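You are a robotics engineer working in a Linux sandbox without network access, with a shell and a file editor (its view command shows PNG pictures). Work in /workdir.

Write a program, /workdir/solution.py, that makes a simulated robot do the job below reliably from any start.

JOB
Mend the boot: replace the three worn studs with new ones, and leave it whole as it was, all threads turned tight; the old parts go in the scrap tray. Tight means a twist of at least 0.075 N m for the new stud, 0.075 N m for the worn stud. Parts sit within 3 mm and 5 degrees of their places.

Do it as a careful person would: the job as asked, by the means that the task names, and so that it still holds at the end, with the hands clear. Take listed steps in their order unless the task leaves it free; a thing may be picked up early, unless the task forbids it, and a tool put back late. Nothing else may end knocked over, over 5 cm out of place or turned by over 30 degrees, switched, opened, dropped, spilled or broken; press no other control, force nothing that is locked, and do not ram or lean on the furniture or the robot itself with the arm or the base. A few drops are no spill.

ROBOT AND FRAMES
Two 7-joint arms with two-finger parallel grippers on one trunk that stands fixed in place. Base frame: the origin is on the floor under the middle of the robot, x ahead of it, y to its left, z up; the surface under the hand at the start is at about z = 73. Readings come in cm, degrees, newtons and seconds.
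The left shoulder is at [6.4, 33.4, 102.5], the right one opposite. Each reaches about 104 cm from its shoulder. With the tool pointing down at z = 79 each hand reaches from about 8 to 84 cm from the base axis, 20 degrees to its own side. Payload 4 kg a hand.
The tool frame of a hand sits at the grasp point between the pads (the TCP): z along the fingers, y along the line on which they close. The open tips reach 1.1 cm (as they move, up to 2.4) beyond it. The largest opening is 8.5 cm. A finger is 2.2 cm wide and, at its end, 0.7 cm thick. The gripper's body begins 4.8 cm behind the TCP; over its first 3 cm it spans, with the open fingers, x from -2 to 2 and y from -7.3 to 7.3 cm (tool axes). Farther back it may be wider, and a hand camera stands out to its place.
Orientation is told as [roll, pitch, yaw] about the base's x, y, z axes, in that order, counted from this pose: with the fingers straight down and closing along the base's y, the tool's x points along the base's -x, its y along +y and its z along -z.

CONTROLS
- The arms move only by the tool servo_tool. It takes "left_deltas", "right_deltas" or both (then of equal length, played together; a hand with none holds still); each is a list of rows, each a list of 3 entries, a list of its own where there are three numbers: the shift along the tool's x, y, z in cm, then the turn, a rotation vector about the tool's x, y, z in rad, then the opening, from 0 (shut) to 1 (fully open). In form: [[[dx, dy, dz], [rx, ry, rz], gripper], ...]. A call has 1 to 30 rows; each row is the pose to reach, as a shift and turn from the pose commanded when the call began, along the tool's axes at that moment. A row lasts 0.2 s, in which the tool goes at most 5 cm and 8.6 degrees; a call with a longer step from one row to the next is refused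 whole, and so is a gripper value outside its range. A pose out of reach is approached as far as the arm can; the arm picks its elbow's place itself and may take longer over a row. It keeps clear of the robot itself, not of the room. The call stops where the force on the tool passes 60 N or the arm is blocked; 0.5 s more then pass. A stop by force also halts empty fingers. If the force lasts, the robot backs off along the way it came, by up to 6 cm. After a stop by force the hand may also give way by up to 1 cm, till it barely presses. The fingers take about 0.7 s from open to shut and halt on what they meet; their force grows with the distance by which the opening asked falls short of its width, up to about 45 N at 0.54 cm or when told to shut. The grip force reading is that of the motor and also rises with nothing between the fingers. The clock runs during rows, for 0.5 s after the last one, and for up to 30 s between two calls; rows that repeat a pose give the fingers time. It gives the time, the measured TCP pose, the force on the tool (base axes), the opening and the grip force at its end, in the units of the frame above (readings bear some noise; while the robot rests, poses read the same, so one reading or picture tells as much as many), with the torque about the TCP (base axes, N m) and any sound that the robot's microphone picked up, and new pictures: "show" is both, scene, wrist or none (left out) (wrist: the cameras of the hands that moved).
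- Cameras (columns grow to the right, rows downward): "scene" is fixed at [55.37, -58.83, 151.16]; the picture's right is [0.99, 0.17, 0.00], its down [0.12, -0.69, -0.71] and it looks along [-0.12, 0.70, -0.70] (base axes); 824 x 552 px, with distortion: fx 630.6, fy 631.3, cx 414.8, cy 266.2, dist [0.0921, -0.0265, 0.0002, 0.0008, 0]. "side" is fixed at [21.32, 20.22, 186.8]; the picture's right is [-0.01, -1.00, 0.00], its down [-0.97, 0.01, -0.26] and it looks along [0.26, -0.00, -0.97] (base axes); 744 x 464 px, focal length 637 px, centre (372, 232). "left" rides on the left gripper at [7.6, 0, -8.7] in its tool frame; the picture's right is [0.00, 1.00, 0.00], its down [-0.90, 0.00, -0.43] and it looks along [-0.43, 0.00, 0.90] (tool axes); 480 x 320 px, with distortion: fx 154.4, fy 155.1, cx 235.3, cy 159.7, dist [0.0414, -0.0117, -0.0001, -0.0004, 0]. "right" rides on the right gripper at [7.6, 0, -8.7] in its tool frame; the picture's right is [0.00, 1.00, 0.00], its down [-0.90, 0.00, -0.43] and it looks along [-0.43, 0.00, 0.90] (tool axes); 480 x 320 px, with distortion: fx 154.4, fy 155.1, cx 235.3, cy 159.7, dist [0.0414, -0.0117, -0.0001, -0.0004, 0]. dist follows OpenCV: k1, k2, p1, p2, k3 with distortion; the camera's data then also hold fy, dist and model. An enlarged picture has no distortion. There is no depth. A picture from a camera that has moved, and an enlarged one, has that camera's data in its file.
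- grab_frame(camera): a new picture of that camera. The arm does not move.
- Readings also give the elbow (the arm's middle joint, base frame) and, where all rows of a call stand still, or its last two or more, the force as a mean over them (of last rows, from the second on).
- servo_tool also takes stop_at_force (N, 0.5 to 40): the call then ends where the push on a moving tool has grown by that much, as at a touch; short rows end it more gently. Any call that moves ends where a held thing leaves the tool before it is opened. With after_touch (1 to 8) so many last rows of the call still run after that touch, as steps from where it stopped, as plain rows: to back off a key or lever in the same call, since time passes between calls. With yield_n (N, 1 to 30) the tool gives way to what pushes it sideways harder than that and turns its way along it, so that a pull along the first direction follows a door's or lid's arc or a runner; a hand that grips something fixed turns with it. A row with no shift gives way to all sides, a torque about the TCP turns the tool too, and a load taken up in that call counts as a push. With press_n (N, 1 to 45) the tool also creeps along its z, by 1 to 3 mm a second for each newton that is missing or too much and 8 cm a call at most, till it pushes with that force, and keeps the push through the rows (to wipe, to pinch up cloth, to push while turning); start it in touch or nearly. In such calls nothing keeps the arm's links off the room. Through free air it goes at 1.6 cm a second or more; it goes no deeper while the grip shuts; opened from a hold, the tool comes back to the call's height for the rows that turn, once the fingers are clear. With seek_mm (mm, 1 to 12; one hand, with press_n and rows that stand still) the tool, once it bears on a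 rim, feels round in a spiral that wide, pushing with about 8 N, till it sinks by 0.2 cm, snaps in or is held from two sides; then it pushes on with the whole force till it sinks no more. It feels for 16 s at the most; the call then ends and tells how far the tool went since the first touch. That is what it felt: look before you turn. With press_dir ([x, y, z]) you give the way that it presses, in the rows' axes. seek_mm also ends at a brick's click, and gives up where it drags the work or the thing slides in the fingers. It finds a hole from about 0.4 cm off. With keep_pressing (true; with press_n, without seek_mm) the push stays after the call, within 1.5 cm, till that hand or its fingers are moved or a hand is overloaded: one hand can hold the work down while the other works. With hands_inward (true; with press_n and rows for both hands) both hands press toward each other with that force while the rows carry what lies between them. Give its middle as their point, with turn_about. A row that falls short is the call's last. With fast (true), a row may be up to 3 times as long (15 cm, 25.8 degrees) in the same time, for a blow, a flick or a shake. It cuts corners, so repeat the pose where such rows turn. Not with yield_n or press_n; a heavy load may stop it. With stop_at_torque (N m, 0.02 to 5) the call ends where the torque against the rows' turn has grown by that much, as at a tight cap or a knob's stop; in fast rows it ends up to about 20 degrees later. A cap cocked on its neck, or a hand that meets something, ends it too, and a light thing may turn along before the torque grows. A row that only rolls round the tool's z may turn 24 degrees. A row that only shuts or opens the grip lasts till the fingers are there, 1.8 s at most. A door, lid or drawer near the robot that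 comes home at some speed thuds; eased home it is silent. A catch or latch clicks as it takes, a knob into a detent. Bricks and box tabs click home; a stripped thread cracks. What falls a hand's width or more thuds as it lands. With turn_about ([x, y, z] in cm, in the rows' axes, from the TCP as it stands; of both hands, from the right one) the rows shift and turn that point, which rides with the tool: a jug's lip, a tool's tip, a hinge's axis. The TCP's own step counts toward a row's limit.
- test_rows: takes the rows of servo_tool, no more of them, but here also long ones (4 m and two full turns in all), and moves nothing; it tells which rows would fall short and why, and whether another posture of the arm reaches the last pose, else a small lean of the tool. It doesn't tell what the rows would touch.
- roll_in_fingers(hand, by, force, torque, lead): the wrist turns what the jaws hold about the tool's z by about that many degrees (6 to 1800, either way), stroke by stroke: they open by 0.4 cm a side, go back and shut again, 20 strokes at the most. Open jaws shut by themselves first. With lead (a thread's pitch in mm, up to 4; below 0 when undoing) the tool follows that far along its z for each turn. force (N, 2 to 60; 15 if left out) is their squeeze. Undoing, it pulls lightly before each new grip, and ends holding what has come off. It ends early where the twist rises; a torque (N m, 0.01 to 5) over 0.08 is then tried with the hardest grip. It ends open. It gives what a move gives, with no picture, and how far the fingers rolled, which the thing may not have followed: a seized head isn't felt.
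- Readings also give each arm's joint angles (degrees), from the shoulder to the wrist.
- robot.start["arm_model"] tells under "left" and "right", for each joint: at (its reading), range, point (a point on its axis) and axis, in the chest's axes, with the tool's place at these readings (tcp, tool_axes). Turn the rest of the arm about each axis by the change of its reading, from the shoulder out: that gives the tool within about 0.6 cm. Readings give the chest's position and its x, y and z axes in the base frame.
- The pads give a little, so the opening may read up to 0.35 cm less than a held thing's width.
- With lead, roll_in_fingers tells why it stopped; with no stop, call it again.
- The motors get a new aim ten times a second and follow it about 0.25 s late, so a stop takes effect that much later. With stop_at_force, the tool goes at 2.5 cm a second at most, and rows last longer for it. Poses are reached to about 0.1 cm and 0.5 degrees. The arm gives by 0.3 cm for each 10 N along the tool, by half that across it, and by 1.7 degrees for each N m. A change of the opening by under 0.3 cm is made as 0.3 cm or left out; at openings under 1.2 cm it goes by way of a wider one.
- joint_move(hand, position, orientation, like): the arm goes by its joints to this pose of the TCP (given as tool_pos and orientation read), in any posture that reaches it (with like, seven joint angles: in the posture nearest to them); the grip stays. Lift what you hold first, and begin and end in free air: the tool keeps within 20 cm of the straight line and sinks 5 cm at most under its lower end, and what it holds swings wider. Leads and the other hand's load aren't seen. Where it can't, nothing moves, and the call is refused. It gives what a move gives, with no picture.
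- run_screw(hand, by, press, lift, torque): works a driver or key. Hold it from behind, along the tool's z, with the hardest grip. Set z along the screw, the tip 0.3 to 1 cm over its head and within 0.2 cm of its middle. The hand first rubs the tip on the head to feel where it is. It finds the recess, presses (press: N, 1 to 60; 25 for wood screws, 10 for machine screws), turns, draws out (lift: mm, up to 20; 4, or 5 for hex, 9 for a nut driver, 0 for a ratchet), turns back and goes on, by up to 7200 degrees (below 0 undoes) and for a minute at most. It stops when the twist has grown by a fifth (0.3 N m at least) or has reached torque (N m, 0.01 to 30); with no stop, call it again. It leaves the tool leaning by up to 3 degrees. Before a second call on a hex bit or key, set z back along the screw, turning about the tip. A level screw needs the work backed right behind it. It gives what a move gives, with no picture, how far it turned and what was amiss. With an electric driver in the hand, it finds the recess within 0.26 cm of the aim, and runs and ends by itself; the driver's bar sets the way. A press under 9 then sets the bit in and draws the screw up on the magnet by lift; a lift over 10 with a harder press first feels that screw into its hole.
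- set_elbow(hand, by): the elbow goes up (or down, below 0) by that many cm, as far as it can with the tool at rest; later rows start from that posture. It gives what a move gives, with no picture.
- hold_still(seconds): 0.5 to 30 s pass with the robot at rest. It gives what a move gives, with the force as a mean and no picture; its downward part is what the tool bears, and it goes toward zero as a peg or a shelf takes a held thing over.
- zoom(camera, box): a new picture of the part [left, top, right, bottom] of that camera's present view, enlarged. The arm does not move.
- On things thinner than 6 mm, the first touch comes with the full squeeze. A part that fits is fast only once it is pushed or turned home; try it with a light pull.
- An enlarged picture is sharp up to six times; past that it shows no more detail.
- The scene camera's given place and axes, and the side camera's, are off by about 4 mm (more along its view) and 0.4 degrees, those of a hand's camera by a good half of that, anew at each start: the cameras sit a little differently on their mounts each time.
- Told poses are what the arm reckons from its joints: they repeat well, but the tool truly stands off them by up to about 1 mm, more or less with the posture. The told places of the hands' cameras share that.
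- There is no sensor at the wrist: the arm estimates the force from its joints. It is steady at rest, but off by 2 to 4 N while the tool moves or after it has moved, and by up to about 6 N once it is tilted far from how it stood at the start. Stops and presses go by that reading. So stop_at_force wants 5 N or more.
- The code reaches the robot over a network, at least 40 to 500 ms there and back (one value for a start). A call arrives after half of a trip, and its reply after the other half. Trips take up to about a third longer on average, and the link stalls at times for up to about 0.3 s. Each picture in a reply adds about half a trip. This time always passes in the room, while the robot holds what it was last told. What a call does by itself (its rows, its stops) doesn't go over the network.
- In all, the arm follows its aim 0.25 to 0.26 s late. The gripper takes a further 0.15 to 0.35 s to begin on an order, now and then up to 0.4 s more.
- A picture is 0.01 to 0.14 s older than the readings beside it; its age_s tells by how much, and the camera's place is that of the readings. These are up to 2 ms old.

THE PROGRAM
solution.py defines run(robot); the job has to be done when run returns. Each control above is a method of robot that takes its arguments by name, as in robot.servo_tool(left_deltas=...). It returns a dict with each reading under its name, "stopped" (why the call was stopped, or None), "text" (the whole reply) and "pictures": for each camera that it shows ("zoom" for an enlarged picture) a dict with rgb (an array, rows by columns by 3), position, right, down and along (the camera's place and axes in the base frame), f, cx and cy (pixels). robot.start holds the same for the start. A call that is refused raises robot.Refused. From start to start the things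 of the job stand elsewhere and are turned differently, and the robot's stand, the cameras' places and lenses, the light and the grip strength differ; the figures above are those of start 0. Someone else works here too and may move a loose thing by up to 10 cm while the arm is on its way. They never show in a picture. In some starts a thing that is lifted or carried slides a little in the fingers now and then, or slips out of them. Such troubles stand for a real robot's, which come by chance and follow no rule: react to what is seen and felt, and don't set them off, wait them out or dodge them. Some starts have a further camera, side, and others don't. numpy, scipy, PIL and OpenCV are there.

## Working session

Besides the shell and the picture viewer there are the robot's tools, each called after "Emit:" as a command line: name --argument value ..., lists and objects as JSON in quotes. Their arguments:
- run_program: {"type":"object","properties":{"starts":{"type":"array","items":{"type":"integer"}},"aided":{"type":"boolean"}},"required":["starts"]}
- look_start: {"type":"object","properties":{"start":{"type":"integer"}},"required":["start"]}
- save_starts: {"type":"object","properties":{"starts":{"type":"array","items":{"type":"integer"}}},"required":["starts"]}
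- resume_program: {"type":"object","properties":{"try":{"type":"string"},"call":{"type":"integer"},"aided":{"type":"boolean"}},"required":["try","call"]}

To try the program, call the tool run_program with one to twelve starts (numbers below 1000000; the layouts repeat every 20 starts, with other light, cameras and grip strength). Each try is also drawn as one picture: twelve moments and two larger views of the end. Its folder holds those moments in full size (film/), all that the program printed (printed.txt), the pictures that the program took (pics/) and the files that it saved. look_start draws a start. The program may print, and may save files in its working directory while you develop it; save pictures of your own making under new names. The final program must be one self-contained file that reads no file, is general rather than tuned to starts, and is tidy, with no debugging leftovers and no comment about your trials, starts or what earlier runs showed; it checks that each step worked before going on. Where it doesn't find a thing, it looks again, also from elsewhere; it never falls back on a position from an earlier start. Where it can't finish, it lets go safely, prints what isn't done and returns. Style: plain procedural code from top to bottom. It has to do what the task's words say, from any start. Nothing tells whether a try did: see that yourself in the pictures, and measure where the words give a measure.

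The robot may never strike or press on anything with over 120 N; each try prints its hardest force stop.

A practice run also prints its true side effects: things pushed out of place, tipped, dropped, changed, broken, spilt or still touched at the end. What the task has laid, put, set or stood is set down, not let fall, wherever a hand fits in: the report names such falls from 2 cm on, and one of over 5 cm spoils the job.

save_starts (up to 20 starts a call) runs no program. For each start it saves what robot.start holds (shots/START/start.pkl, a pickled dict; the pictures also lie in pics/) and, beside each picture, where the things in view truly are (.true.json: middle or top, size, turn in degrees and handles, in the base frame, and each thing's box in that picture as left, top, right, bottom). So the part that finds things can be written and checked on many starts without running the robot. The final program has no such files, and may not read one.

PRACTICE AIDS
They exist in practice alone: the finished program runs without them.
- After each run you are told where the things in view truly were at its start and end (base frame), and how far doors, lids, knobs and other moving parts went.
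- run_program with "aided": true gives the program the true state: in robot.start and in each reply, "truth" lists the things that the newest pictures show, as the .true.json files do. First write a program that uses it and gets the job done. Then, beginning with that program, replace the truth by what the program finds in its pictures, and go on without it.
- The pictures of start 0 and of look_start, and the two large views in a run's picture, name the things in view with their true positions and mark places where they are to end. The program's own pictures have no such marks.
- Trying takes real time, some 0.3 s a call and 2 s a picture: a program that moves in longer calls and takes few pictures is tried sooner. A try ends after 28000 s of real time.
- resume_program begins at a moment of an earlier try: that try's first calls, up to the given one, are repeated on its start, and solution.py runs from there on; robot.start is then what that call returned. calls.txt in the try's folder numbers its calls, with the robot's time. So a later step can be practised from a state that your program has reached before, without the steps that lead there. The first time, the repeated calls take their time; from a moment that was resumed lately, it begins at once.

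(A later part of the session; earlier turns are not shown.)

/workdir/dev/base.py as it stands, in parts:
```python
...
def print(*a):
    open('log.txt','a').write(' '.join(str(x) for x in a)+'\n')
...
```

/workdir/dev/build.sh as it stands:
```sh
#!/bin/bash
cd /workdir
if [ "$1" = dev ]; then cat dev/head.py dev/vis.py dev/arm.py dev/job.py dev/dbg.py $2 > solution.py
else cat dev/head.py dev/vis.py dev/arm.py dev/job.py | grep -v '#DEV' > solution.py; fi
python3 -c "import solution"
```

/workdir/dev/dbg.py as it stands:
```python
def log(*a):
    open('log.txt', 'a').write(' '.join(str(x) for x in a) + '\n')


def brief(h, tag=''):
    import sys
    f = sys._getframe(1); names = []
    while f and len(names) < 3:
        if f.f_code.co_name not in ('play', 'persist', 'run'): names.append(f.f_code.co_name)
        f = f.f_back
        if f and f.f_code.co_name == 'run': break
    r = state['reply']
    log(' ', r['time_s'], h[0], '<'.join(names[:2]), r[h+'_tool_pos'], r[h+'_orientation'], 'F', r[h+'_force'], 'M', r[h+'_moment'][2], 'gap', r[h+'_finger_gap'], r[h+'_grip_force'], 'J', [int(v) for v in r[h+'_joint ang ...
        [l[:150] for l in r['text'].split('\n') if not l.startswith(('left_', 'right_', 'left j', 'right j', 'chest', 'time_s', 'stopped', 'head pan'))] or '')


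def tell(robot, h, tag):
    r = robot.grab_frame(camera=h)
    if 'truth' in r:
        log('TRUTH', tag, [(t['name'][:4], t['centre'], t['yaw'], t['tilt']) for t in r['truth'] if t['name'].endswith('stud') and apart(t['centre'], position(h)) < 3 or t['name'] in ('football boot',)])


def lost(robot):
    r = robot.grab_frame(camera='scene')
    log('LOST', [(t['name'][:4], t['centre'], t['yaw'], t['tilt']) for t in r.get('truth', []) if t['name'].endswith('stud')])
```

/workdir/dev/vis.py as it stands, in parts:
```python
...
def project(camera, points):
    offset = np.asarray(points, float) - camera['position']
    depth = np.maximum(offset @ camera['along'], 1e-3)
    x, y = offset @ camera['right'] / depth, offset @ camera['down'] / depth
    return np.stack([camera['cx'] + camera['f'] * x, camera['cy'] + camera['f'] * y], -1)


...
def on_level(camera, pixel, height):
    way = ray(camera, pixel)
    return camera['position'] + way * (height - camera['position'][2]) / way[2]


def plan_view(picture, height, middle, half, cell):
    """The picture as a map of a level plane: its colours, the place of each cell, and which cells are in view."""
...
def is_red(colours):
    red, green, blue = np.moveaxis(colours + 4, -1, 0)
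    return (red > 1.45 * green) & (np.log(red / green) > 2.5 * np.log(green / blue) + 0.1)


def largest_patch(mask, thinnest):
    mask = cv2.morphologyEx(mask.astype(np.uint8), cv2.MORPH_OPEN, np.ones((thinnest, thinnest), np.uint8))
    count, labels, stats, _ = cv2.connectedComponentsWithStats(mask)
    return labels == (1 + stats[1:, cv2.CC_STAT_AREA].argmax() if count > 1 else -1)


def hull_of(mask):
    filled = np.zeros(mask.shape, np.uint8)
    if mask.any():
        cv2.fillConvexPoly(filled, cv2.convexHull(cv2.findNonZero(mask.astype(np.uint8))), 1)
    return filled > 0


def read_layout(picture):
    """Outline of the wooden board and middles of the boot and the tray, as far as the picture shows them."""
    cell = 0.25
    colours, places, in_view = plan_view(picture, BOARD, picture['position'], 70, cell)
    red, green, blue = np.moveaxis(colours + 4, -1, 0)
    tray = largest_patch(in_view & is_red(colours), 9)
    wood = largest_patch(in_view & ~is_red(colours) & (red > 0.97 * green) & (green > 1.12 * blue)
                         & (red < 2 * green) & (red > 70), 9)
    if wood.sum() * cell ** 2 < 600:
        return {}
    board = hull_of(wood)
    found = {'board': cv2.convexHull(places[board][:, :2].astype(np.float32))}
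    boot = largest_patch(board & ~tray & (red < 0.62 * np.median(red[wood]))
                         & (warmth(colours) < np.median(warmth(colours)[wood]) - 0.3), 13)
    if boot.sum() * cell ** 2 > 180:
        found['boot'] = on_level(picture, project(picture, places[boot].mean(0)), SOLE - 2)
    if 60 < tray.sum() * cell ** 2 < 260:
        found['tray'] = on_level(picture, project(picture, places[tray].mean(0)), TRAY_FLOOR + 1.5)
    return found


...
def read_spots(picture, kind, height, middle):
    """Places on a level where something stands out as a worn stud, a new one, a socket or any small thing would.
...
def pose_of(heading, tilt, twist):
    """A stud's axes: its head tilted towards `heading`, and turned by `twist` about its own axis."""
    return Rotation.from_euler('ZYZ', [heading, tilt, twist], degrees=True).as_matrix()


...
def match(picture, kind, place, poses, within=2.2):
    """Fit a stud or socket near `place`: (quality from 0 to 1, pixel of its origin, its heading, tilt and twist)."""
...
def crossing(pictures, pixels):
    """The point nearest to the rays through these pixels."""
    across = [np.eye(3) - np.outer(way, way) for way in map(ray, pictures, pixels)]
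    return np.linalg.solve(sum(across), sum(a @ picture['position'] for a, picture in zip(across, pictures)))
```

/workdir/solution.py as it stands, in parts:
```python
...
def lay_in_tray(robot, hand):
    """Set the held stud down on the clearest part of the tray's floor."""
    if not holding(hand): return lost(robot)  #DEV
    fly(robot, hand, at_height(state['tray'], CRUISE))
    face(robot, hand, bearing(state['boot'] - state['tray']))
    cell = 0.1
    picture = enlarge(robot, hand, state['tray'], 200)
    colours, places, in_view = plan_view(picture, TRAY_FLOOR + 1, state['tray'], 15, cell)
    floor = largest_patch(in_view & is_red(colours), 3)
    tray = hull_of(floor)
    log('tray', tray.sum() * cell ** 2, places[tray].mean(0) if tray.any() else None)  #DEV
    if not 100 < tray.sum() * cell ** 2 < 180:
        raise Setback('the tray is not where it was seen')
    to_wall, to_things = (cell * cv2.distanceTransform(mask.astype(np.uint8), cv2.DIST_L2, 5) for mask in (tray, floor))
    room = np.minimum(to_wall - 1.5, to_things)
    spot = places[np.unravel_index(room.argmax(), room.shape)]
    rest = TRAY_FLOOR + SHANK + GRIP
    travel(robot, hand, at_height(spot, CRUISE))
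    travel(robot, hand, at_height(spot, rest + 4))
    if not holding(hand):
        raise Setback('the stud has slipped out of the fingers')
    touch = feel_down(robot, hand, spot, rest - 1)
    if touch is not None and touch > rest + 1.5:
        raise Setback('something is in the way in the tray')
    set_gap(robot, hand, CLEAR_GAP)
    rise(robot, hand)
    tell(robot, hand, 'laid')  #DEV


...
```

```bash
cd /workdir && cp dev/arm.py dev/arm_old.py && cp dev/job.py dev/job_old.py && cp dev/head.py dev/head_old.py && cat > dev/head.py <<'E'
"""Replace the three worn studs of a football boot with the spare ones. Lengths in cm, angles in degrees."""
import itertools

import cv2
import numpy as np
from scipy.spatial.transform import Rotation

# Rough heights, from the table and the sizes of the things on it; the exact ones are felt.
TABLE = 73.0
BOARD = TABLE + 1.1
TRAY_FLOOR = TABLE + 1.5
RACK = TABLE + 3.0
SOLE = TABLE + 13.5

# The studs. A stud's place is the middle of the top of its flange; its pose is (heading, tilt, twist).
WORN_STUDS = 3
NAME = {'worn': 'worn stud', 'new': 'new stud', 'socket': 'socket'}
TOP = {'worn': 1.05, 'new': 1.6}
HEX_WIDTH = 1.4
SHANK = 0.55
PITCH = 0.08
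STANDING = [(0, 0, twist) for twist in range(0, 60, 6)]
FALLEN = ([(heading, 31, twist) for heading in range(0, 360, 20) for twist in range(0, 60, 15)]
          + [(heading, 104, 0) for heading in range(0, 360, 10)] + [(0, 180, twist) for twist in range(0, 60, 10)])
GOOD_FIT = 0.45

# The hands. Heights are those of the TCP.
SIDE = {'left': 1, 'right': -1}
FULL_GAP = 8.5
CLEAR_GAP = 2.6
FINGERTIP = 2.4
GRIP = FINGERTIP + 0.12
CRUISE = SOLE + 6.7
PUSH = 0.3
STROKE = 300
EASY_POSTURE = [0, 25, 0, 80, 0, 80, 0]
UP = np.array([0.0, 0.0, 1.0])
STILL = (0.0, 0.0, 0.0)

state = {}


class Setback(Exception):
    """A step did not work out."""


E
cat > dev/arm.py <<'E'

# ---------------------------------------------------------------- places

def wrap(angle, period=360):
    return (angle + period / 2) % period - period / 2


def bearing(way):
    return np.degrees(np.arctan2(way[1], way[0]))


def direction(heading, tilt=90):
    return pose_of(heading, tilt, 0)[:, 2]


def apart(a, b):
    return np.hypot(a[0] - b[0], a[1] - b[1])


def at_height(place, height):
    return np.array([place[0], place[1], height], float)


def on_sole(place):
    return place[2] > SOLE - 3


def on_board(place, margin=0.0):
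    return cv2.pointPolygonTest(state['board'], (float(place[0]), float(place[1])), True) > margin


def board_place(ahead, left):
    """A place on the board, counted from its middle."""
    return state['middle'] + ahead * np.cross(state['along'], UP) + left * state['along']


def from_boot(place):
    """Bearing and distance of a place from the boot's spine."""
    way = at_height(place - state['boot'], 0)
    way -= np.clip(way @ state['along'], -8.5, 8.5) * state['along']
    return bearing(way), np.linalg.norm(way)


def open_side(place):
    """The bearing in which a hand at this place has the most room, and whether it has to lean that way."""
    side, distance = from_boot(place)
    return side + 180 * (distance > 20), not on_sole(place) and (distance < 10 or not on_board(place))


# ---------------------------------------------------------------- arms

def reading(hand, name):
    return state['reply'][hand + '_' + name]


def position(hand):
    return np.array(reading(hand, 'tool_pos'), float)


def tool_axes(hand):
    return Rotation.from_euler('xyz', reading(hand, 'orientation'), degrees=True).as_matrix() * [-1, 1, -1]


def roll(hand):
    """How far the last joint stands from the middle of its range, about the tool's z."""
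    arm = state['arms'][hand]
    return reading(hand, 'joint angles')[6] * np.sign(np.dot(arm['axis'][6], arm['tool_axes'][2]))


def reach_left(hand, target):
    """How much reach is to spare with the tool pointing down at `target`, and how much room to the other arm."""
    arm = state['arms'][hand]
    base, shoulder, elbow, wrist = (np.array(arm['point'][joint]) for joint in (0, 1, 3, 5))
    length = np.linalg.norm(elbow - shoulder) + np.linalg.norm(wrist - elbow)
    shoulder = state['reply']['chest position'] + at_height(base, shoulder[2])
    stretch = np.linalg.norm(target + np.linalg.norm(arm['tcp'] - wrist) * UP - shoulder)
    return min(length - stretch, 24 + SIDE[hand] * target[1])


def ease(hand, *places):
    return min(reach_left(hand, at_height(place, CRUISE)) for place in places)


def best_hand(*places):
    return max(SIDE, key=lambda hand: ease(hand, *places))


def note(hand, reply):
    """Keep a reply, and notice when the stud that the hand carries is gone."""
    state['reply'] = reply
    brief(hand)  #DEV
    if hand == state['carrier'] and reading(hand, 'finger_gap') < 0.5:
        state.update(carrier=None, lost=position(hand))
        raise Setback('the stud has slipped out of the fingers')


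def play(robot, hand, rows, **limits):
    """Run rows of (shift, turn, gap between the fingers); tells whether the call was stopped."""
    state['gap', hand] = rows[-1][2]
    rows = [[[float(v) for v in shift], [float(v) for v in turn], gap / FULL_GAP] for shift, turn, gap in rows]
    note(hand, robot.servo_tool(**{hand + '_deltas': rows}, **limits))
    return bool(state['reply']['stopped'])


def set_gap(robot, hand, gap):
    play(robot, hand, [(STILL, STILL, gap)])


def back_off(robot, hand, distance, gap):
    """Draw back along the fingers, then set their gap."""
    shift = (0, 0, -distance)
    play(robot, hand, [(shift, STILL, state['gap', hand])] * 2 + [(shift, STILL, gap)])


def let_go(robot, hand, distance=0.0):
    state['carrier'] = None
    back_off(robot, hand, distance, CLEAR_GAP)


def travel(robot, hand, target, pointing=-UP, step=4.0, **limits):
    """Go straight to `target` and swing the fingers to `pointing`; tells whether something stopped the hand."""
    shift, way = (target - position(hand)) @ tool_axes(hand), pointing @ tool_axes(hand)
    turn = np.cross(UP, way) / np.sinc(np.arccos(min(way[2], 1)) / np.pi)
    count = int(np.clip(np.ceil(max(np.linalg.norm(shift) / step, np.linalg.norm(turn) / 0.12)), 1, 29))
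    parts = np.minimum(np.arange(1, count + 2) / count, 1)
    return play(robot, hand, [(shift * part, turn * part, state['gap', hand]) for part in parts], **limits)


def sink(robot, hand, target, pointing=-UP):
    """Go down among the things on the board, slowly enough to stop at any of them."""
    if travel(robot, hand, target, pointing, step=1.0, stop_at_force=15):
        raise Setback('something is in the way of the %s hand' % hand)


def centre_on(robot, hand, place):
    for _ in range(3):
        if apart(position(hand), place) < 0.045:
            return
        travel(robot, hand, at_height(place, position(hand)[2]))


def feel(robot, hand, target, pointing=-UP):
    """Creep towards `target` until a small push meets something; gives the place of the touch, or None."""
    way = (target - position(hand)) / np.linalg.norm(target - position(hand))
    for _ in range(4):
        if not travel(robot, hand, target, pointing, step=0.2, stop_at_force=5):
            break
        touch = position(hand)
        travel(robot, hand, touch + PUSH * way, pointing)
        if (position(hand) - touch) @ way < PUSH / 2:
            return touch
    return None


def lift_free(robot, hand):
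    """Draw back a little with what the hand grips; tells whether it came along."""
    pointing = tool_axes(hand)[:, 2]
    target = position(hand) - 1.2 * pointing
    return any(not travel(robot, hand, target, pointing, step=0.2, stop_at_force=7) for _ in range(2))


def turning_rows(degrees, advance, gap):
    count = max(1, int(np.ceil(abs(degrees) / 23.5)))
    parts = np.minimum(np.arange(1, count + 2) / count, 1)
    return [((0, 0, advance * part), (0, 0, np.radians(degrees) * part), gap) for part in parts]


def spin(robot, hand, degrees):
    if abs(degrees) > 1:
        play(robot, hand, turning_rows(degrees, 0, state['gap', hand]))


def face(robot, hand, side, period=360, near=0):
    """Spin the hand's camera to the bearing `side`, or to that repeat of it which leaves the roll nearest to `near`."""
    spin(robot, hand, near - roll(hand) + wrap(bearing(tool_axes(hand)[:, 0]) - side + roll(hand) - near, period))


def rise(robot, hand):
    """Go up to where the hand passes over everything on the board; a leaning hand first backs out."""
    pointing = tool_axes(hand)[:, 2]
    if position(hand)[2] < CRUISE - 0.5:
        if hand != state['carrier'] and state['gap', hand] == 0 and reading(hand, 'finger_gap') > 0.5:
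            set_gap(robot, hand, CLEAR_GAP)
        if pointing[2] > -0.99:
            travel(robot, hand, position(hand) - 8 * pointing, pointing)
        travel(robot, hand, at_height(position(hand), max(position(hand)[2], CRUISE)))


def unwind(robot, hand):
    """High above the board, bring the arm back to a posture far from the ends of its joints."""
    target = np.array([45, 28 * SIDE[hand], TABLE + 36])
    travel(robot, hand, at_height(position(hand), target[2]))
    travel(robot, hand, target)
    note(hand, robot.joint_move(hand=hand, position=target.tolist(), orientation=[0, 0, 180], like=EASY_POSTURE))


def cross_to(robot, hand, target):
    """Go to `target` above everything on the board."""
    rise(robot, hand)
    for again in (False, True):
        if again or np.abs(reading(hand, 'joint angles')[:5:2]).max() > 130:
            unwind(robot, hand)
        if apart(position(hand), target) > 8 and abs(roll(hand)) > 100:
            spin(robot, hand, np.sign(roll(hand)) * 90 - roll(hand))
        if not travel(robot, hand, at_height(target, max(target[2], CRUISE))) and apart(position(hand), target) < 1.5:
            return
    raise Setback('the %s hand did not get where it was sent' % hand)


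def park(robot, hand):
    cross_to(robot, hand, np.array([30, 39 * SIDE[hand], TABLE + 35]))
    state['out'].discard(hand)


def fly(robot, hand, target):
    """Bring one hand above `target`, with the other one out of its way."""
    for other in state['out'] - {hand}:
        park(robot, other)
    state['out'].add(hand)
    cross_to(robot, hand, target)


# ---------------------------------------------------------------- looking

def enlarge(robot, hand, place, width):
    """An enlarged picture from the hand's camera, `width` of its pixels wide, about `place`."""
    camera = dict(state['camera', hand])
    camera.update({name: tool_axes(hand) @ camera[name] for name in ('position', 'right', 'down', 'along')})
    camera['position'] += position(hand)
    whole = np.array(camera['rgb'].shape[1::-1])
    size = np.round(whole * min(1, width / whole[0]))
    corner = np.clip(np.round(project(camera, place) - size / 2), 0, whole - size)
    return robot.zoom(camera=hand, box=[int(v) for v in (*corner, *(corner + size))])['pictures']['zoom']


def look_down(robot, place, height, width):
    """A picture from as nearly straight above `place` as a hand gets; a hand with a stud keeps the work."""
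    target = at_height(place, height) - [state['camera', 'left']['position'][0], 0, 0]
    hand = state['carrier'] or max(SIDE, key=lambda h: reach_left(h, target)
                                   + 22 * (state['out'] == {h} and reach_left(h, target) > 0))
    while reach_left(hand, target) < 2:
        target += 0.03 * (np.array([25, 25 * SIDE[hand], height]) - target)
    fly(robot, hand, target)
    face(robot, hand, 0)
    return enlarge(robot, hand, place, width)


def survey(robot):
    """Find the board, the boot and the tray; places noted on the boot move along with it."""
    start = state.get('boot', np.array([52.0, 5.0, SOLE]))
    for shift in ([0, 0], [0, 15], [0, -20], [-10, 0], [0, 30], [8, 0]):
        place = at_height(start[:2] + shift, BOARD)
        layout = read_layout(look_down(robot, place, TABLE + 39, np.inf))
        if 'boot' in layout and apart(layout['boot'], place) > 5:
            layout = read_layout(look_down(robot, layout['boot'], TABLE + 39, np.inf))
        log('layout', {k: v.round(1).tolist() for k, v in layout.items() if k != 'board'})  #DEV
        if 'boot' in layout and 'tray' in layout:
            state.update(layout)
            moved = at_height(state['boot'] - start, 0)
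            state['legs'] = [(hand, socket + moved) for hand, socket in state['legs']]
            for name in ('hole', 'started'):
                if state[name] is not None and on_sole(state[name]):
                    state[name] = state[name] + moved
            return
    raise Setback('the board with the boot and the tray is not to be seen')


def find_on_boot(robot, kind, expected):
    """Places of the worn studs or the empty sockets; looks from further places while some are missing."""
    height, least = (SOLE + 0.5, 0.17) if kind == 'worn' else (SOLE, 0.28)
    best = []
    for shift in ([0, 0, 0], [0, 6, 0], [0, -6, 0], [-5, 0, 0]):
        spots = read_spots(look_down(robot, state['boot'] + shift, TABLE + 26, 300), kind, height, state['boot'])
        log('spots', kind, [(p[:2].round(1).tolist(), round(float(c), 2), round(from_boot(p)[1], 1)) for p, c in spots[:6]])  #DEV
        places = [at_height(place, SOLE) for place, contrast in spots if contrast > least and from_boot(place)[1] < 4.5]
        best = max(best, places[:max(expected, 1)], key=len)
        if len(best) >= expected:
            break
    return best


def find_spares(robot, expected):
    """Places of the new studs that stand in the rack."""
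    away_from_tray = -np.sign((state['tray'] - state['boot']) @ state['along'])
    best = []
    for offset in (23, 16, 30, 0, -23):
        middle = at_height(board_place(0, offset * away_from_tray), RACK)
        spots = read_spots(look_down(robot, middle, TABLE + 26, 260), 'new', RACK + 0.5, middle)
        log('spots spare', [(p[:2].round(1).tolist(), round(float(c), 2)) for p, c in spots[:6]])  #DEV
        places = [at_height(place, RACK) for place, contrast in spots
                  if contrast > 0.2 and on_board(place, 1) and from_boot(place)[1] > 6]
        best = max(best, places[:expected], key=len)
        if len(best) >= expected:
            break
    return best


def look_in_tray(robot, hand):
    """The clearest spot on the tray's floor, and how many studs lie in the tray."""
    fly(robot, hand, at_height(state['tray'], CRUISE))
    face(robot, hand, from_boot(state['tray'])[0])
    cell = 0.1
    colours, places, in_view = plan_view(enlarge(robot, hand, state['tray'], 200), TRAY_FLOOR + 1, state['tray'], 15, cell)
    floor = largest_patch(in_view & is_red(colours), 3)
    tray = hull_of(floor)
    things = cv2.morphologyEx((tray & ~floor).astype(np.uint8), cv2.MORPH_OPEN, np.ones((7, 7), np.uint8))
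    log('tray', round(tray.sum() * cell ** 2), places[tray].mean(0).round(1) if tray.any() else None, 'things', things.sum() * cell ** 2)  #DEV
    if not 100 < tray.sum() * cell ** 2 < 180:
        raise Setback('the tray is not where it was seen')
    to_wall, to_things = (cell * cv2.distanceTransform(mask.astype(np.uint8), cv2.DIST_L2, 5) for mask in (tray, floor))
    room = np.minimum(to_wall - 1.5, to_things)
    return places[np.unravel_index(room.argmax(), room.shape)], round(things.sum() * cell ** 2 / 2.6)


def locate(robot, hand, kind, guess, poses=STANDING):
    """Measure a stud or socket from two opposite sides, so that the camera's own errors cancel: (place, pose)."""
    side, cramped = open_side(guess)
    aside = 5 * cramped * direction(side)
    fly(robot, hand, at_height(guess + aside, CRUISE))
    if not on_sole(guess):
        face(robot, hand, side + 90, 180)
        if not cramped:
            sink(robot, hand, at_height(guess, RACK + 9))
    for _ in range(2):
        first = enlarge(robot, hand, guess, 80)
        quality, pixel, pose = match(first, kind, guess, poses)
        guess = on_level(first, pixel, guess[2])
        if quality < GOOD_FIT:
            log('quality', kind, quality)  #DEV
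            raise Setback('no %s where it was seen' % NAME[kind])
        if apart(guess + aside, position(hand)) < 1.0:
            break
        travel(robot, hand, at_height(guess + aside, position(hand)[2]))
    spin(robot, hand, -180 if roll(hand) > 0 else 180)
    second = enlarge(robot, hand, guess, 80)
    quality_2, pixel_2, pose_2 = match(second, kind, guess, poses)
    place = crossing([first, second], [pixel, pixel_2])
    log('located', kind, place.round(2), round(quality, 2), round(quality_2, 2), pose, pose_2, round(np.linalg.norm(project(second, place) - pixel_2), 1))  #DEV
    if quality_2 < GOOD_FIT or abs(place[2] - guess[2]) > 2.5 or np.linalg.norm(project(second, place) - pixel_2) > 25:
        raise Setback('the two views of a %s disagree' % NAME[kind])
    return place, pose if quality > quality_2 else pose_2


def spot_lost(robot, kind, viewpoint):
    """Places where, seen from above `viewpoint`, a stud lies fallen or stands in the hole last worked at."""
    picture = look_down(robot, viewpoint, TABLE + 30, 300)
    hand, = state['out']
    found = []
    for height in (SOLE, BOARD + 0.8):
        for place, contrast in read_spots(picture, 'any', height, viewpoint):
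            over_boot = from_boot(on_level(picture, project(picture, place), SOLE))[1] < 5.5
            if (contrast < 0.42 or over_boot != on_sole(place) or not on_board(place, -7)
                    or any(apart(place, known) < 1.3 for known in state['known'])):
                continue
            close = enlarge(robot, hand, place, 80)
            standing = {other: match(close, other, place, STANDING, 1.0)[0] for other in NAME}
            quality, pixel, _ = match(close, kind, place, FALLEN, 1.0)
            log('candidate', place.round(1), round(contrast, 2), round(quality, 2), _, {k: round(v, 2) for k, v in standing.items()})  #DEV
            if apart(place, state['hole']) < 1.5:
                quality, standing = max(quality, standing[kind]), {'socket': standing['socket']}
            if quality > max(GOOD_FIT, *standing.values()):
                found.append((quality, on_level(close, pixel, height)))
    return [place for _, place in sorted(found, key=lambda pair: -pair[0])]


def find_lost(robot, kind):
    """Search the boot, the board and the table round it for the stud that was lost: (place, pose)."""
    viewpoints = [board_place(ahead, left) for ahead in (-10, 12) for left in (-25, 0, 25)]
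    for viewpoint in [state['lost']] + sorted(viewpoints, key=lambda place: apart(place, state['lost'])):
        for guess in spot_lost(robot, kind, at_height(viewpoint, BOARD)):
            try:
                place, pose = locate(robot, best_hand(guess), kind, guess, STANDING + FALLEN)
            except Setback:
                continue
            if pose[1] or apart(place, state['hole']) < 1.5:
                state['lost'] = place
                return place, pose
    raise Setback('the %s that was lost is not to be seen' % NAME[kind])

E
cat > dev/job.py <<'E'

# ---------------------------------------------------------------- handling a standing stud

def take_hold(robot, hand, kind, guess, near_roll):
    """Grip a standing stud by its flats, just above the flange.

    On the sole the last joint ends near `near_roll`; lower down, the hand's camera keeps away from the boot.
    """
    fly(robot, hand, at_height(guess, CRUISE))
    set_gap(robot, hand, 0)
    place, (_, _, flats) = locate(robot, hand, kind, guess)
    if on_sole(place):
        face(robot, hand, flats + 90, 60, near_roll)
    else:
        away = from_boot(place)[0]
        face(robot, hand, away + wrap(flats + 90 - away, 60))
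    top = place + (TOP[kind] + FINGERTIP) * UP
    travel(robot, hand, top + 1.3 * UP)
    touch = feel(robot, hand, top - 1.3 * UP)
    if touch is None:
        raise Setback('the top of the %s was not felt' % NAME[kind])
    log('felt', (touch - top).round(2))  #DEV
    place[2] += touch[2] - top[2]
    back_off(robot, hand, PUSH + 0.5, CLEAR_GAP)
    travel(robot, hand, place + GRIP * UP, step=0.4, stop_at_force=8)
    centre_on(robot, hand, place)
    if abs(position(hand)[2] - place[2] - GRIP) > 0.06:
        travel(robot, hand, place + GRIP * UP)
    set_gap(robot, hand, 0)
    tell(robot, hand, 'held')  #DEV
    if not HEX_WIDTH - 0.1 < reading(hand, 'finger_gap') < HEX_WIDTH + 0.2:
        let_go(robot, hand)
        raise Setback('the fingers missed the flats of the %s' % NAME[kind])
    state['hole'] = place


def unscrew(robot, hand):
    """Turn the gripped stud out, stroke by stroke under a light pull; tells whether it came to follow the hand."""
    lead = PITCH * STROKE / 360
    for _ in range(12):
        before = position(hand)
        play(robot, hand, [(STILL, STILL, 0)] + turning_rows(-STROKE, -lead - PUSH, 0))
        if position(hand)[2] > before[2] + lead + PUSH / 3:
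            if lift_free(robot, hand):
                return True
            travel(robot, hand, at_height(position(hand), before[2] + lead + PUSH))
        turn_back = [((0, 0, PUSH), turn, CLEAR_GAP) for _, turn, _ in turning_rows(STROKE, 0, CLEAR_GAP)]
        play(robot, hand, [((0, 0, PUSH), STILL, gap) for gap in (0, 0, CLEAR_GAP)] + turn_back)
    return False


def take_out(robot, hand, kind, guess):
    """Take a stud out of a socket or out of the rack."""
    take_hold(robot, hand, kind, guess, STROKE / 2)
    state.update(carrier=hand, lost=None, started=None)
    if not (unscrew(robot, hand) if on_sole(guess) else lift_free(robot, hand)):
        let_go(robot, hand)
        state['lost'] = state['hole']
        raise Setback('the %s does not come out' % NAME[kind])
    tell(robot, hand, 'out')  #DEV


def start_thread(robot, hand, guess):
    """Set the held stud on a socket and turn it until a pull shows that the thread has caught; then let go."""
    state['hole'] = guess
    place, _ = locate(robot, hand, 'socket', guess)
    seat = place + (SHANK + GRIP) * UP
    seat = seat + state.get('offset', 0)  #DEV
    for attempt in range(4):
        spin(robot, hand, -165 - roll(hand))
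        travel(robot, hand, seat + 1.3 * UP)
        centre_on(robot, hand, seat)
        tell(robot, hand, 'over socket')  #DEV
        if feel(robot, hand, seat - 1.3 * UP) is None:
            raise Setback('the socket was not felt')
        tell(robot, hand, 'on socket')  #DEV
        if attempt:
            play(robot, hand, [(STILL, STILL, 0)] * 3, press_n=8, seek_mm=4)
        play(robot, hand, turning_rows(330, PITCH, 0))
        seated = position(hand)[2]
        back_off(robot, hand, 2 * PUSH, 0)
        tell(robot, hand, 'pulled')  #DEV
        if position(hand)[2] < seated + 0.12:
            let_go(robot, hand, -PUSH)
            state['started'] = at_height(position(hand), seated - GRIP)
            return
        travel(robot, hand, at_height(position(hand), seat[2] + 1.3))
    raise Setback('the thread does not catch')


def screw_home(robot, hand):
    """Run the gripped stud down by long strokes, and tighten it by short ones that feel the twist rise."""
    for _ in range(4):
        resists = play(robot, hand, turning_rows(STROKE, PITCH * STROKE / 360, 0), stop_at_torque=0.3)
        resists = resists or reading(hand, 'finger_gap') > HEX_WIDTH + 0.12
        set_gap(robot, hand, CLEAR_GAP)
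        face(robot, hand, reading(hand, 'orientation')[2], 60, -STROKE / 2)
        if resists:
            break
        set_gap(robot, hand, 0)
    for _ in range(5):
        note(hand, robot.roll_in_fingers(hand=hand, by=900, force=25, torque=0.2, lead=10 * PITCH))
        tell(robot, hand, 'rolled')  #DEV
        if 'twist' in (state['reply']['stopped'] or '') and state['reply'].get('fingers rolled', 0) < 20:
            set_gap(robot, hand, CLEAR_GAP)
            return
    raise Setback('the new stud does not get tight')


def lay_in_tray(robot, hand):
    """Set the held stud down on the clearest part of the tray's floor, and see that it lies there."""
    spot, _ = look_in_tray(robot, hand)
    rest = at_height(spot, TRAY_FLOOR + SHANK + GRIP)
    travel(robot, hand, at_height(spot, CRUISE))
    sink(robot, hand, rest + 3 * UP)
    touch = feel(robot, hand, rest - 1.5 * UP)
    if touch is None or touch[2] > rest[2] + 1.5:
        raise Setback('the floor of the tray was not felt')
    let_go(robot, hand, PUSH)
    state['known'].append(spot)
    rise(robot, hand)
    tell(robot, hand, 'laid')  #DEV


# ---------------------------------------------------------------- handling a fallen stud

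def pinch(robot, hand, middle, side, lean, clearance):
    """Grip what lies at `middle`, with the fingertips just off the surface; tells whether a stud came along.

    The hand's camera stands at the bearing `side`, and the hand leans that way.
    """
    pointing = -direction(side, lean)
    target = middle - FINGERTIP * pointing
    fly(robot, hand, at_height(target - 8 * pointing, CRUISE))
    face(robot, hand, side)
    set_gap(robot, hand, CLEAR_GAP + 0.4)
    sink(robot, hand, target - 8 * pointing, pointing)
    if feel(robot, hand, target - 2 * pointing, pointing) is None:
        feel(robot, hand, target + 2 * pointing, pointing)
    log('touch', ((position(hand) - target) @ tool_axes(hand)).round(2))  #DEV
    back_off(robot, hand, PUSH + clearance, 0)
    tell(robot, hand, 'pinched')  #DEV
    if 1.0 < reading(hand, 'finger_gap') < 1.9 and lift_free(robot, hand) and reading(hand, 'finger_gap') > 1.0:
        state.update(carrier=hand, lost=None)
        return True
    let_go(robot, hand)
    return False


def pick_up(robot, hand, kind, place, pose):
    """Pick up a fallen stud, if there is room across its axis and, for a new one, from the side of its head."""
    for attempt, swerve in enumerate((0, 1, -1)):
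        if attempt:
            place, pose = locate(robot, hand, kind, place, FALLEN)
        side, cramped = open_side(place)
        if cramped:
            side, lean = side + 35 * swerve, 30
        elif kind == 'new' and not swerve and from_boot(place)[1] > 19:
            side, lean = pose[0], 25
        else:
            side, lean = side + wrap(pose[0] + 60 * swerve - side, 180), 0
        if pinch(robot, hand, place + 0.3 * direction(*pose[:2]), side, lean, 0.1):
            return
    raise Setback('the %s cannot be picked up' % NAME[kind])


def put_aside(robot, hand):
    """Set the held stud on a clear corner of the board, tipped back so that it may come to lean on its shank."""
    outward = bearing(SIDE[hand] * state['along'])
    pointing = -direction(outward, 45)
    spot = board_place(-11, 26 * SIDE[hand])
    fly(robot, hand, at_height(spot - FINGERTIP * pointing, CRUISE))
    face(robot, hand, outward + 180)
    sink(robot, hand, spot - FINGERTIP * pointing + 4 * UP, pointing)
    if feel(robot, hand, spot - FINGERTIP * pointing - UP, pointing) is None:
        raise Setback('the board was not felt')
    let_go(robot, hand, PUSH)
    state['lost'] = position(hand) + FINGERTIP * pointing
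    rise(robot, hand)
    tell(robot, hand, 'put aside')  #DEV
    return locate(robot, hand, state['kind'], state['lost'], STANDING + FALLEN)


# ---------------------------------------------------------------- the job

def scrap_worn(robot, remaining):
    """Bring one worn stud from the boot, or from where it has fallen, into the tray."""
    if state['lost'] is not None:
        place, pose = find_lost(robot, 'worn')
        if pose[1] and ease(best_hand(place, state['tray']), place, state['tray']) < 0:
            pick_up(robot, best_hand(place), 'worn', place, pose)
            place, pose = put_aside(robot, state['carrier'])
        if pose[1]:
            pick_up(robot, best_hand(place, state['tray']), 'worn', place, pose)
        else:
            take_out(robot, best_hand(place, state['tray']), 'worn', place)
    elif not state['carrier']:
        worn = find_on_boot(robot, 'worn', remaining)
        if not worn:
            raise Setback('no worn stud is to be seen')
        place = min(worn, key=lambda place: apart(place, state['tray']))
        take_out(robot, best_hand(place, state['tray']), 'worn', place)
    hand = state['carrier']
    lay_in_tray(robot, hand)
    look_in_tray(robot, hand)


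def plan_fit(robot, remaining, studs):
    """Choose one of `studs`, and the (hand, socket) legs that take it to the socket that is hardest to reach.

    Where no hand reaches both, the stud changes hands in another socket.
    """
    def worth(plan):
        stud, legs = plan
        stops = [stud] + [socket for _, socket in legs]
        return min(ease(hand, stops[i], stops[i + 1]) for i, (hand, _) in enumerate(legs)), ease(legs[0][0], stud)

    sockets = find_on_boot(robot, 'socket', remaining)
    if not sockets or not studs:
        raise Setback('no empty socket is to be seen' if studs else 'no spare stud is to be seen')
    direct = [max(((stud, [(hand, socket)]) for stud in studs for hand in SIDE), key=worth) for socket in sockets]
    plans = [min(direct, key=worth)]
    goal = plans[0][1][0][1]
    if worth(plans[0])[0] < 1.5:
        plans += [(stud, [(giver, via), (taker, goal)]) for stud in studs for via in sockets if via is not goal
                  for giver, taker in itertools.permutations(SIDE)]
    stud, state['legs'] = max(plans, key=worth)
    log('plan', stud.round(1), [(h, s.round(1).tolist()) for h, s in state['legs']])  #DEV
    return state['legs'][0][0], stud


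def regain_new(robot, remaining):
    """Get hold of the lost new stud by its head; one that has fallen is first made to lean on its shank."""
    place, pose = find_lost(robot, 'new')
    if not pose[1]:
        return take_out(robot, state['legs'][0][0], 'new', place)
    for _ in range(6):
        if pose[1] < 45 and on_board(place) and from_boot(place)[1] > 19:
            hand, _ = plan_fit(robot, remaining, [place])
            if pinch(robot, hand, place, pose[0] + 180, -pose[1], 0.25):
                return
            raise Setback('the fingers missed the head of the new stud')
        pick_up(robot, best_hand(place), 'new', place, pose)
        try:
            place, pose = put_aside(robot, state['carrier'])
        except Setback:
            raise
    raise Setback('the new stud cannot be stood up')


def fit_new(robot, remaining):
    """Bring one new stud from the rack into a socket, and turn it tight."""
    while state['legs'] or state['started'] is None:
        if state['lost'] is not None:
            regain_new(robot, remaining)
        elif state['started'] is not None:
            take_out(robot, state['legs'][0][0], 'new', state['started'])
        elif not state['carrier']:
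            hand, spare = plan_fit(robot, remaining, find_spares(robot, remaining))
            take_out(robot, hand, 'new', spare)
        start_thread(robot, *state['legs'][0])
        state['legs'].pop(0)
    hand = max(SIDE, key=lambda hand: ease(hand, state['started']) + 30 * (hand in state['out']) * (ease(hand, state['started']) > 1.5))
    take_hold(robot, hand, 'new', state['started'], -STROKE / 2)
    screw_home(robot, hand)


def persist(step, robot, *arguments):
    """Do a step; after a setback look over the board afresh and go on from there. Tells whether it worked."""
    for tries in range(5):
        try:
            if tries:
                survey(robot)
            step(robot, *arguments)
            return True
        except (Setback, robot.Refused) as setback:
            print('Setback: %s.' % setback)
            log('SETBACK', setback)  #DEV
    return False


def run(robot):
    state.update(reply=robot.start, arms=robot.start['arm_model'], out=set(SIDE), known=[],
                 carrier=None, lost=None, hole=None, started=None, legs=[])
    for hand in SIDE:
        camera = dict(robot.start['pictures'][hand])
        camera['position'] = camera['position'] - position(hand)
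        camera.update({name: camera[name] @ tool_axes(hand) for name in ('position', 'right', 'down', 'along')})
        state['camera', hand], state['gap', hand] = camera, FULL_GAP
    persist(survey, robot)
    for kind, step in (('worn', scrap_worn), ('new', fit_new)):
        for remaining in range(WORN_STUDS, 0, -1):
            state.update(kind=kind, lost=None, started=None, legs=[])
            if not persist(step, robot, remaining):
                print('Not done: a %s.' % NAME[kind])
    for hand in list(state['out']):
        park(robot, hand)
E
python3 - <<'E'
import re
p='/workdir/dev/vis.py'; s=open(p).read()
s=s.replace('''    """Outline of the wooden board and middles of the boot and the tray, as far as the picture shows them."""''','''    """Outline, middle and long axis of the wooden board, and middles of the boot and the tray, as far as they show."""''')
s=s.replace('''    found = {'board': cv2.convexHull(places[board][:, :2].astype(np.float32))}
''','''    outline = cv2.convexHull(places[board][:, :2].astype(np.float32))
    middle, size, turn = cv2.minAreaRect(outline)
    turn = np.radians((turn + 90 * (size[0] < size[1])) % 180)
    found = {'board': outline, 'middle': np.array([*middle, BOARD]), 'along': np.array([np.cos(turn), np.sin(turn), 0])}
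''')
open(p,'w').write(s)
p='/workdir/dev/dbg.py'; s=open(p).read()
s=s.replace("('play', 'persist', 'run')","('play', 'persist', 'run', 'note', 'travel', '<genexpr>')").replace("apart(t['centre'], position(h)) < 3 or","apart(t['centre'], position(h)) < 3.5 or")
open(p,'w').write(s)
E
dev/build.sh dev && wc -l solution.py
```

```text
949 solution.py
```

```bash
cd /workdir && python3 - <<'E'
p='dev/arm.py'; s=open(p).read()
def rep(a,b,n=1):
    global s
    assert s.count(a)==n,(a,s.count(a))
    s=s.replace(a,b)
rep('''def roll(hand):''','''def facing(hand):
    """The bearing at which the hand's camera stands out; the fingers close across it."""
    return bearing(tool_axes(hand)[:, 0])


def roll(hand):''')
rep("wrap(bearing(tool_axes(hand)[:, 0]) - side","wrap(facing(hand) - side")
rep("position(hand) - 8 * pointing","position(hand) - 6 * pointing")
rep("contrast > least and from_boot(place)[1] < 4.5]","contrast > least and apart(place, state['boot']) < 13]")
rep('''def from_boot(place):''','''def clearing(hand):
    """The bare corner of the board on a hand's side."""
    return board_place(-11, 26 * SIDE[hand])


def from_boot(place):''')
rep('''for the stud that was lost: (place, pose)."""''','''for the stud that was lost: (place, tilt)."""''')
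rep('''                place, pose = locate(robot, best_hand(guess), kind, guess, STANDING + FALLEN)
            except Setback:
                continue
            if pose[1] or apart(place, state['hole']) < 1.5:
                state['lost'] = place
                return place, pose
''','''                place, (_, tilt, _) = locate(robot, best_hand(guess), kind, guess, STANDING + FALLEN)
            except Setback:
                continue
            if tilt or apart(place, state['hole']) < 1.5:
                state['lost'] = place
                return place, tilt
''')
open(p,'w').write(s)
p='dev/job.py'; s=open(p).read()
rep("face(robot, hand, reading(hand, 'orientation')[2], 60, -STROKE / 2)","face(robot, hand, facing(hand), 60, -STROKE / 2)")
rep('''floor, and see that it lies there."""''','''floor."""''')
i=s.index('# ---------------------------------------------------------------- handling a fallen stud')
s=s[:i]+'''# ---------------------------------------------------------------- handling a fallen stud

def pinch(robot, hand, middle, side, lean, clearance):
    """Grip what lies at `middle`, with the fingertips just off the surface; tells whether a stud came along.

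    The hand's camera stands at the bearing `side`, and the hand leans that way.
    """
    pointing = -direction(side, lean)
    target = middle - FINGERTIP * pointing
    fly(robot, hand, at_height(target - 6 * pointing, CRUISE))
    face(robot, hand, side)
    set_gap(robot, hand, CLEAR_GAP + 0.4)
    sink(robot, hand, target - 6 * pointing, pointing)
    feel(robot, hand, target + 2 * pointing, pointing)
    log('touch', side, lean, ((position(hand) - target) @ tool_axes(hand)).round(2))  #DEV
    back_off(robot, hand, PUSH + clearance, 0)
    tell(robot, hand, 'pinched')  #DEV
    if 1.0 < reading(hand, 'finger_gap') < 1.9 and lift_free(robot, hand) and reading(hand, 'finger_gap') > 1.0:
        state['carrier'] = hand
        return True
    let_go(robot, hand)
    return False


def pick_up(robot, hand, kind, place):
    """Pick up a fallen stud; where there is room, across its axis and, if it is new, from the side of its head."""
    for swerve in (0, 1, -1):
        place, (heading, tilt, _) = locate(robot, hand, kind, place, FALLEN)
        side, cramped = open_side(place)
        if cramped:
            side, lean = side + 35 * swerve, 30
        elif kind == 'new' and not swerve and from_boot(place)[1] > 19:
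            side, lean = heading, 25
        else:
            side, lean = side + wrap(heading + 60 * swerve - side, 180), 0
        if pinch(robot, hand, place + 0.3 * direction(heading, tilt), side, lean, 0.1):
            return
    raise Setback('the %s cannot be picked up' % NAME[kind])


def put_aside(robot, hand):
    """Set the held stud down in the clearing, tipped back so that it may come to lean on its shank."""
    outward = bearing(SIDE[hand] * state['along'])
    pointing = -direction(outward, 45)
    target = clearing(hand) - FINGERTIP * pointing
    fly(robot, hand, at_height(target, CRUISE))
    face(robot, hand, outward + 180)
    sink(robot, hand, target + 4 * UP, pointing)
    if feel(robot, hand, target - UP, pointing) is None:
        raise Setback('the board was not felt')
    let_go(robot, hand, PUSH)
    state['lost'] = clearing(hand)
    rise(robot, hand)
    tell(robot, hand, 'put aside', 12)  #DEV


# ---------------------------------------------------------------- the job

def scrap_worn(robot, remaining):
    """Bring one worn stud into the tray, from the boot or from where it has fallen."""
    if not state['carrier']:
        if state['lost'] is None:
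            worn = find_on_boot(robot, 'worn', remaining)
            if not worn:
                raise Setback('no worn stud is to be seen on the boot')
            place, tilt = min(worn, key=lambda place: apart(place, state['tray'])), 0
        else:
            place, tilt = find_lost(robot, 'worn')
        (pick_up if tilt else take_out)(robot, best_hand(place, state['tray']), 'worn', place)
    lay_in_tray(robot, state['carrier'])


def check_tray(robot):
    """See that all worn studs lie in the tray, and fetch one that does not."""
    if state['carrier'] or look_in_tray(robot, best_hand(state['tray']))[1] < WORN_STUDS:
        state['lost'] = state['tray']
        scrap_worn(robot, 0)
        if look_in_tray(robot, best_hand(state['tray']))[1] < WORN_STUDS:
            raise Setback('a worn stud is missing from the tray')


def plan_fit(robot, remaining, studs):
    """Choose one of `studs`, and the (hand, socket) legs that take it to the socket that is hardest to reach.

    Where no hand reaches both, the stud changes hands in another socket. Gives the first hand and the stud.
    """
    def worth(plan):
        stud, legs = plan
        stops = [stud] + [socket for _, socket in legs]
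        return min(ease(hand, stops[i], stops[i + 1]) for i, (hand, _) in enumerate(legs)), ease(legs[0][0], stud)

    sockets = find_on_boot(robot, 'socket', remaining)
    if not sockets or not studs:
        raise Setback('no empty socket is to be seen' if studs else 'no spare stud is to be seen')
    direct = [max(((stud, [(hand, socket)]) for stud in studs for hand in SIDE), key=worth) for socket in sockets]
    plans = [min(direct, key=worth)]
    goal = plans[0][1][0][1]
    if worth(plans[0])[0] < 1.5:
        plans += [(stud, [(giver, via), (taker, goal)]) for stud in studs for via in sockets if via is not goal
                  for giver, taker in itertools.permutations(SIDE)]
    stud, state['legs'] = max(plans, key=worth)
    log('plan', stud.round(1), [(h, s.round(1).tolist()) for h, s in state['legs']])  #DEV
    return state['legs'][0][0], stud


def regain_new(robot, remaining):
    """Get hold of the lost new stud by its head; one that has fallen is first made to lean on its shank."""
    for _ in range(6):
        if state['carrier']:
            put_aside(robot, state['carrier'])
        place, tilt = find_lost(robot, 'new')
        if not tilt:
            take_out(robot, state['legs'][0][0], 'new', place)
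            return
        if tilt > 45 or min(apart(place, clearing(hand)) for hand in SIDE) > 5:
            pick_up(robot, best_hand(place), 'new', place)
            continue
        hand, _ = plan_fit(robot, remaining, [place])
        place, (heading, tilt, _) = locate(robot, hand, 'new', place, FALLEN)
        if tilt < 45 and pinch(robot, hand, place, heading + 180, -tilt, 0.25):
            state['lost'] = None
            return
    raise Setback('the new stud that has fallen cannot be stood up')


def fit_new(robot, remaining):
    """Bring one new stud from the rack into a socket, and turn it tight."""
    while state['legs'] or state['started'] is None:
        if state['lost'] is not None:
            regain_new(robot, remaining)
        elif state['started'] is not None:
            take_out(robot, state['legs'][0][0], 'new', state['started'])
        elif not state['carrier']:
            hand, spare = plan_fit(robot, remaining, find_spares(robot, remaining))
            take_out(robot, hand, 'new', spare)
        start_thread(robot, *state['legs'][0])
        state['legs'].pop(0)
    hand = best_hand(state['started'])
    take_hold(robot, hand, 'new', state['started'], -STROKE / 2)
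    screw_home(robot, hand)


def check_boot(robot):
    for kind in ('worn', 'socket'):
        if find_on_boot(robot, kind, 0):
            raise Setback('the boot still shows a bare %s' % NAME[kind])


def persist(step, robot, *arguments):
    """Do a step; after a setback look over the board afresh and go on from there. Tells whether it worked."""
    state.update(lost=None, started=None, legs=[])
    for tries_left in range(5, -1, -1):
        try:
            if tries_left < 5:
                survey(robot)
            step(robot, *arguments)
            return True
        except (Setback, robot.Refused) as setback:
            print('%s: %s.' % ('Trying again' if tries_left else 'Not done', setback))
            log('SETBACK', setback)  #DEV
    if state['carrier']:
        put_aside(robot, state['carrier'])
    return False


def begin(robot):
    state.update(reply=robot.start, arms=robot.start['arm_model'], out=set(SIDE), known=[],
                 carrier=None, lost=None, hole=None, started=None, legs=[])
    for hand in SIDE:
        camera = dict(robot.start['pictures'][hand])
        camera['position'] = camera['position'] - position(hand)
        camera.update({name: camera[name] @ tool_axes(hand) for name in ('position', 'right', 'down', 'along')})
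        state['camera', hand], state['gap', hand] = camera, FULL_GAP


def run(robot):
    begin(robot)
    try:
        survey(robot)
        done = [persist(scrap_worn, robot, remaining) for remaining in range(WORN_STUDS, 0, -1)]
        done += [persist(check_tray, robot)]
        done += [persist(fit_new, robot, remaining) for remaining in range(WORN_STUDS, 0, -1)]
        done += [persist(check_boot, robot)]
        for hand in list(state['out']):
            park(robot, hand)
        print('The boot is mended.' if all(done) else 'The boot is not fully mended.')
    except (Setback, robot.Refused) as setback:
        print('Not done, and broken off: %s.' % setback)
'''
open(p,'w').write(s)
p='dev/dbg.py'; s=open(p).read()
rep("def tell(robot, h, tag):","def tell(robot, h, tag, within=3.5):")
rep("< 3.5 or","< within or")
open(p,'w').write(s)
E
cat > dev/x_slip.py <<'E'


def run(robot):
    """one worn + one new, each with one forced slip"""
    import time
    begin(robot)
    seed = int(abs(position('left')[0]) * 1000 + abs(position('right')[1]) * 100) + SEED
    rng = np.random.default_rng(seed)
    g = globals()
    armed = {}
    def slip(hand):
        armed.clear()
        c, state['carrier'] = state['carrier'], None
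        set_gap(robot, hand, 3.0)
        state['carrier'] = c
        try:
            set_gap(robot, hand, 0)
        finally:
            lost(robot)
    real_cross = g['cross_to']
    def cross(robot, hand, target):
        if 'part' in armed and state['carrier'] == hand:
            rise(robot, hand)
            real_cross(robot, hand, position(hand) + armed['part'] * (target - position(hand)) + np.array([*rng.normal(0, .5, 2), 0]))
            slip(hand)
        real_cross(robot, hand, target)
    g['cross_to'] = cross
    survey(robot)
    armed['part'] = rng.choice([0, .3, .6, 1, 1])
    print('worn', armed)
    persist(scrap_worn, robot, 3)
    armed['part'] = rng.choice([0, .3, .6, 1, 1])
    print('new', armed)
    real_spares = g['find_spares']
    g['find_spares'] = lambda robot, n: real_spares(robot, 3)
    def short(robot, hand):
        set_gap(robot, hand, CLEAR_GAP)
    g['screw_home'] = short
    persist(fit_new, robot, 1)
    look_in_tray(robot, 'left')
    lost(robot)


SEED = 0
E
dev/build.sh dev dev/x_slip.py && python3 -m pyflakes solution.py 2>/dev/null | head
```

```text
(no output)
```

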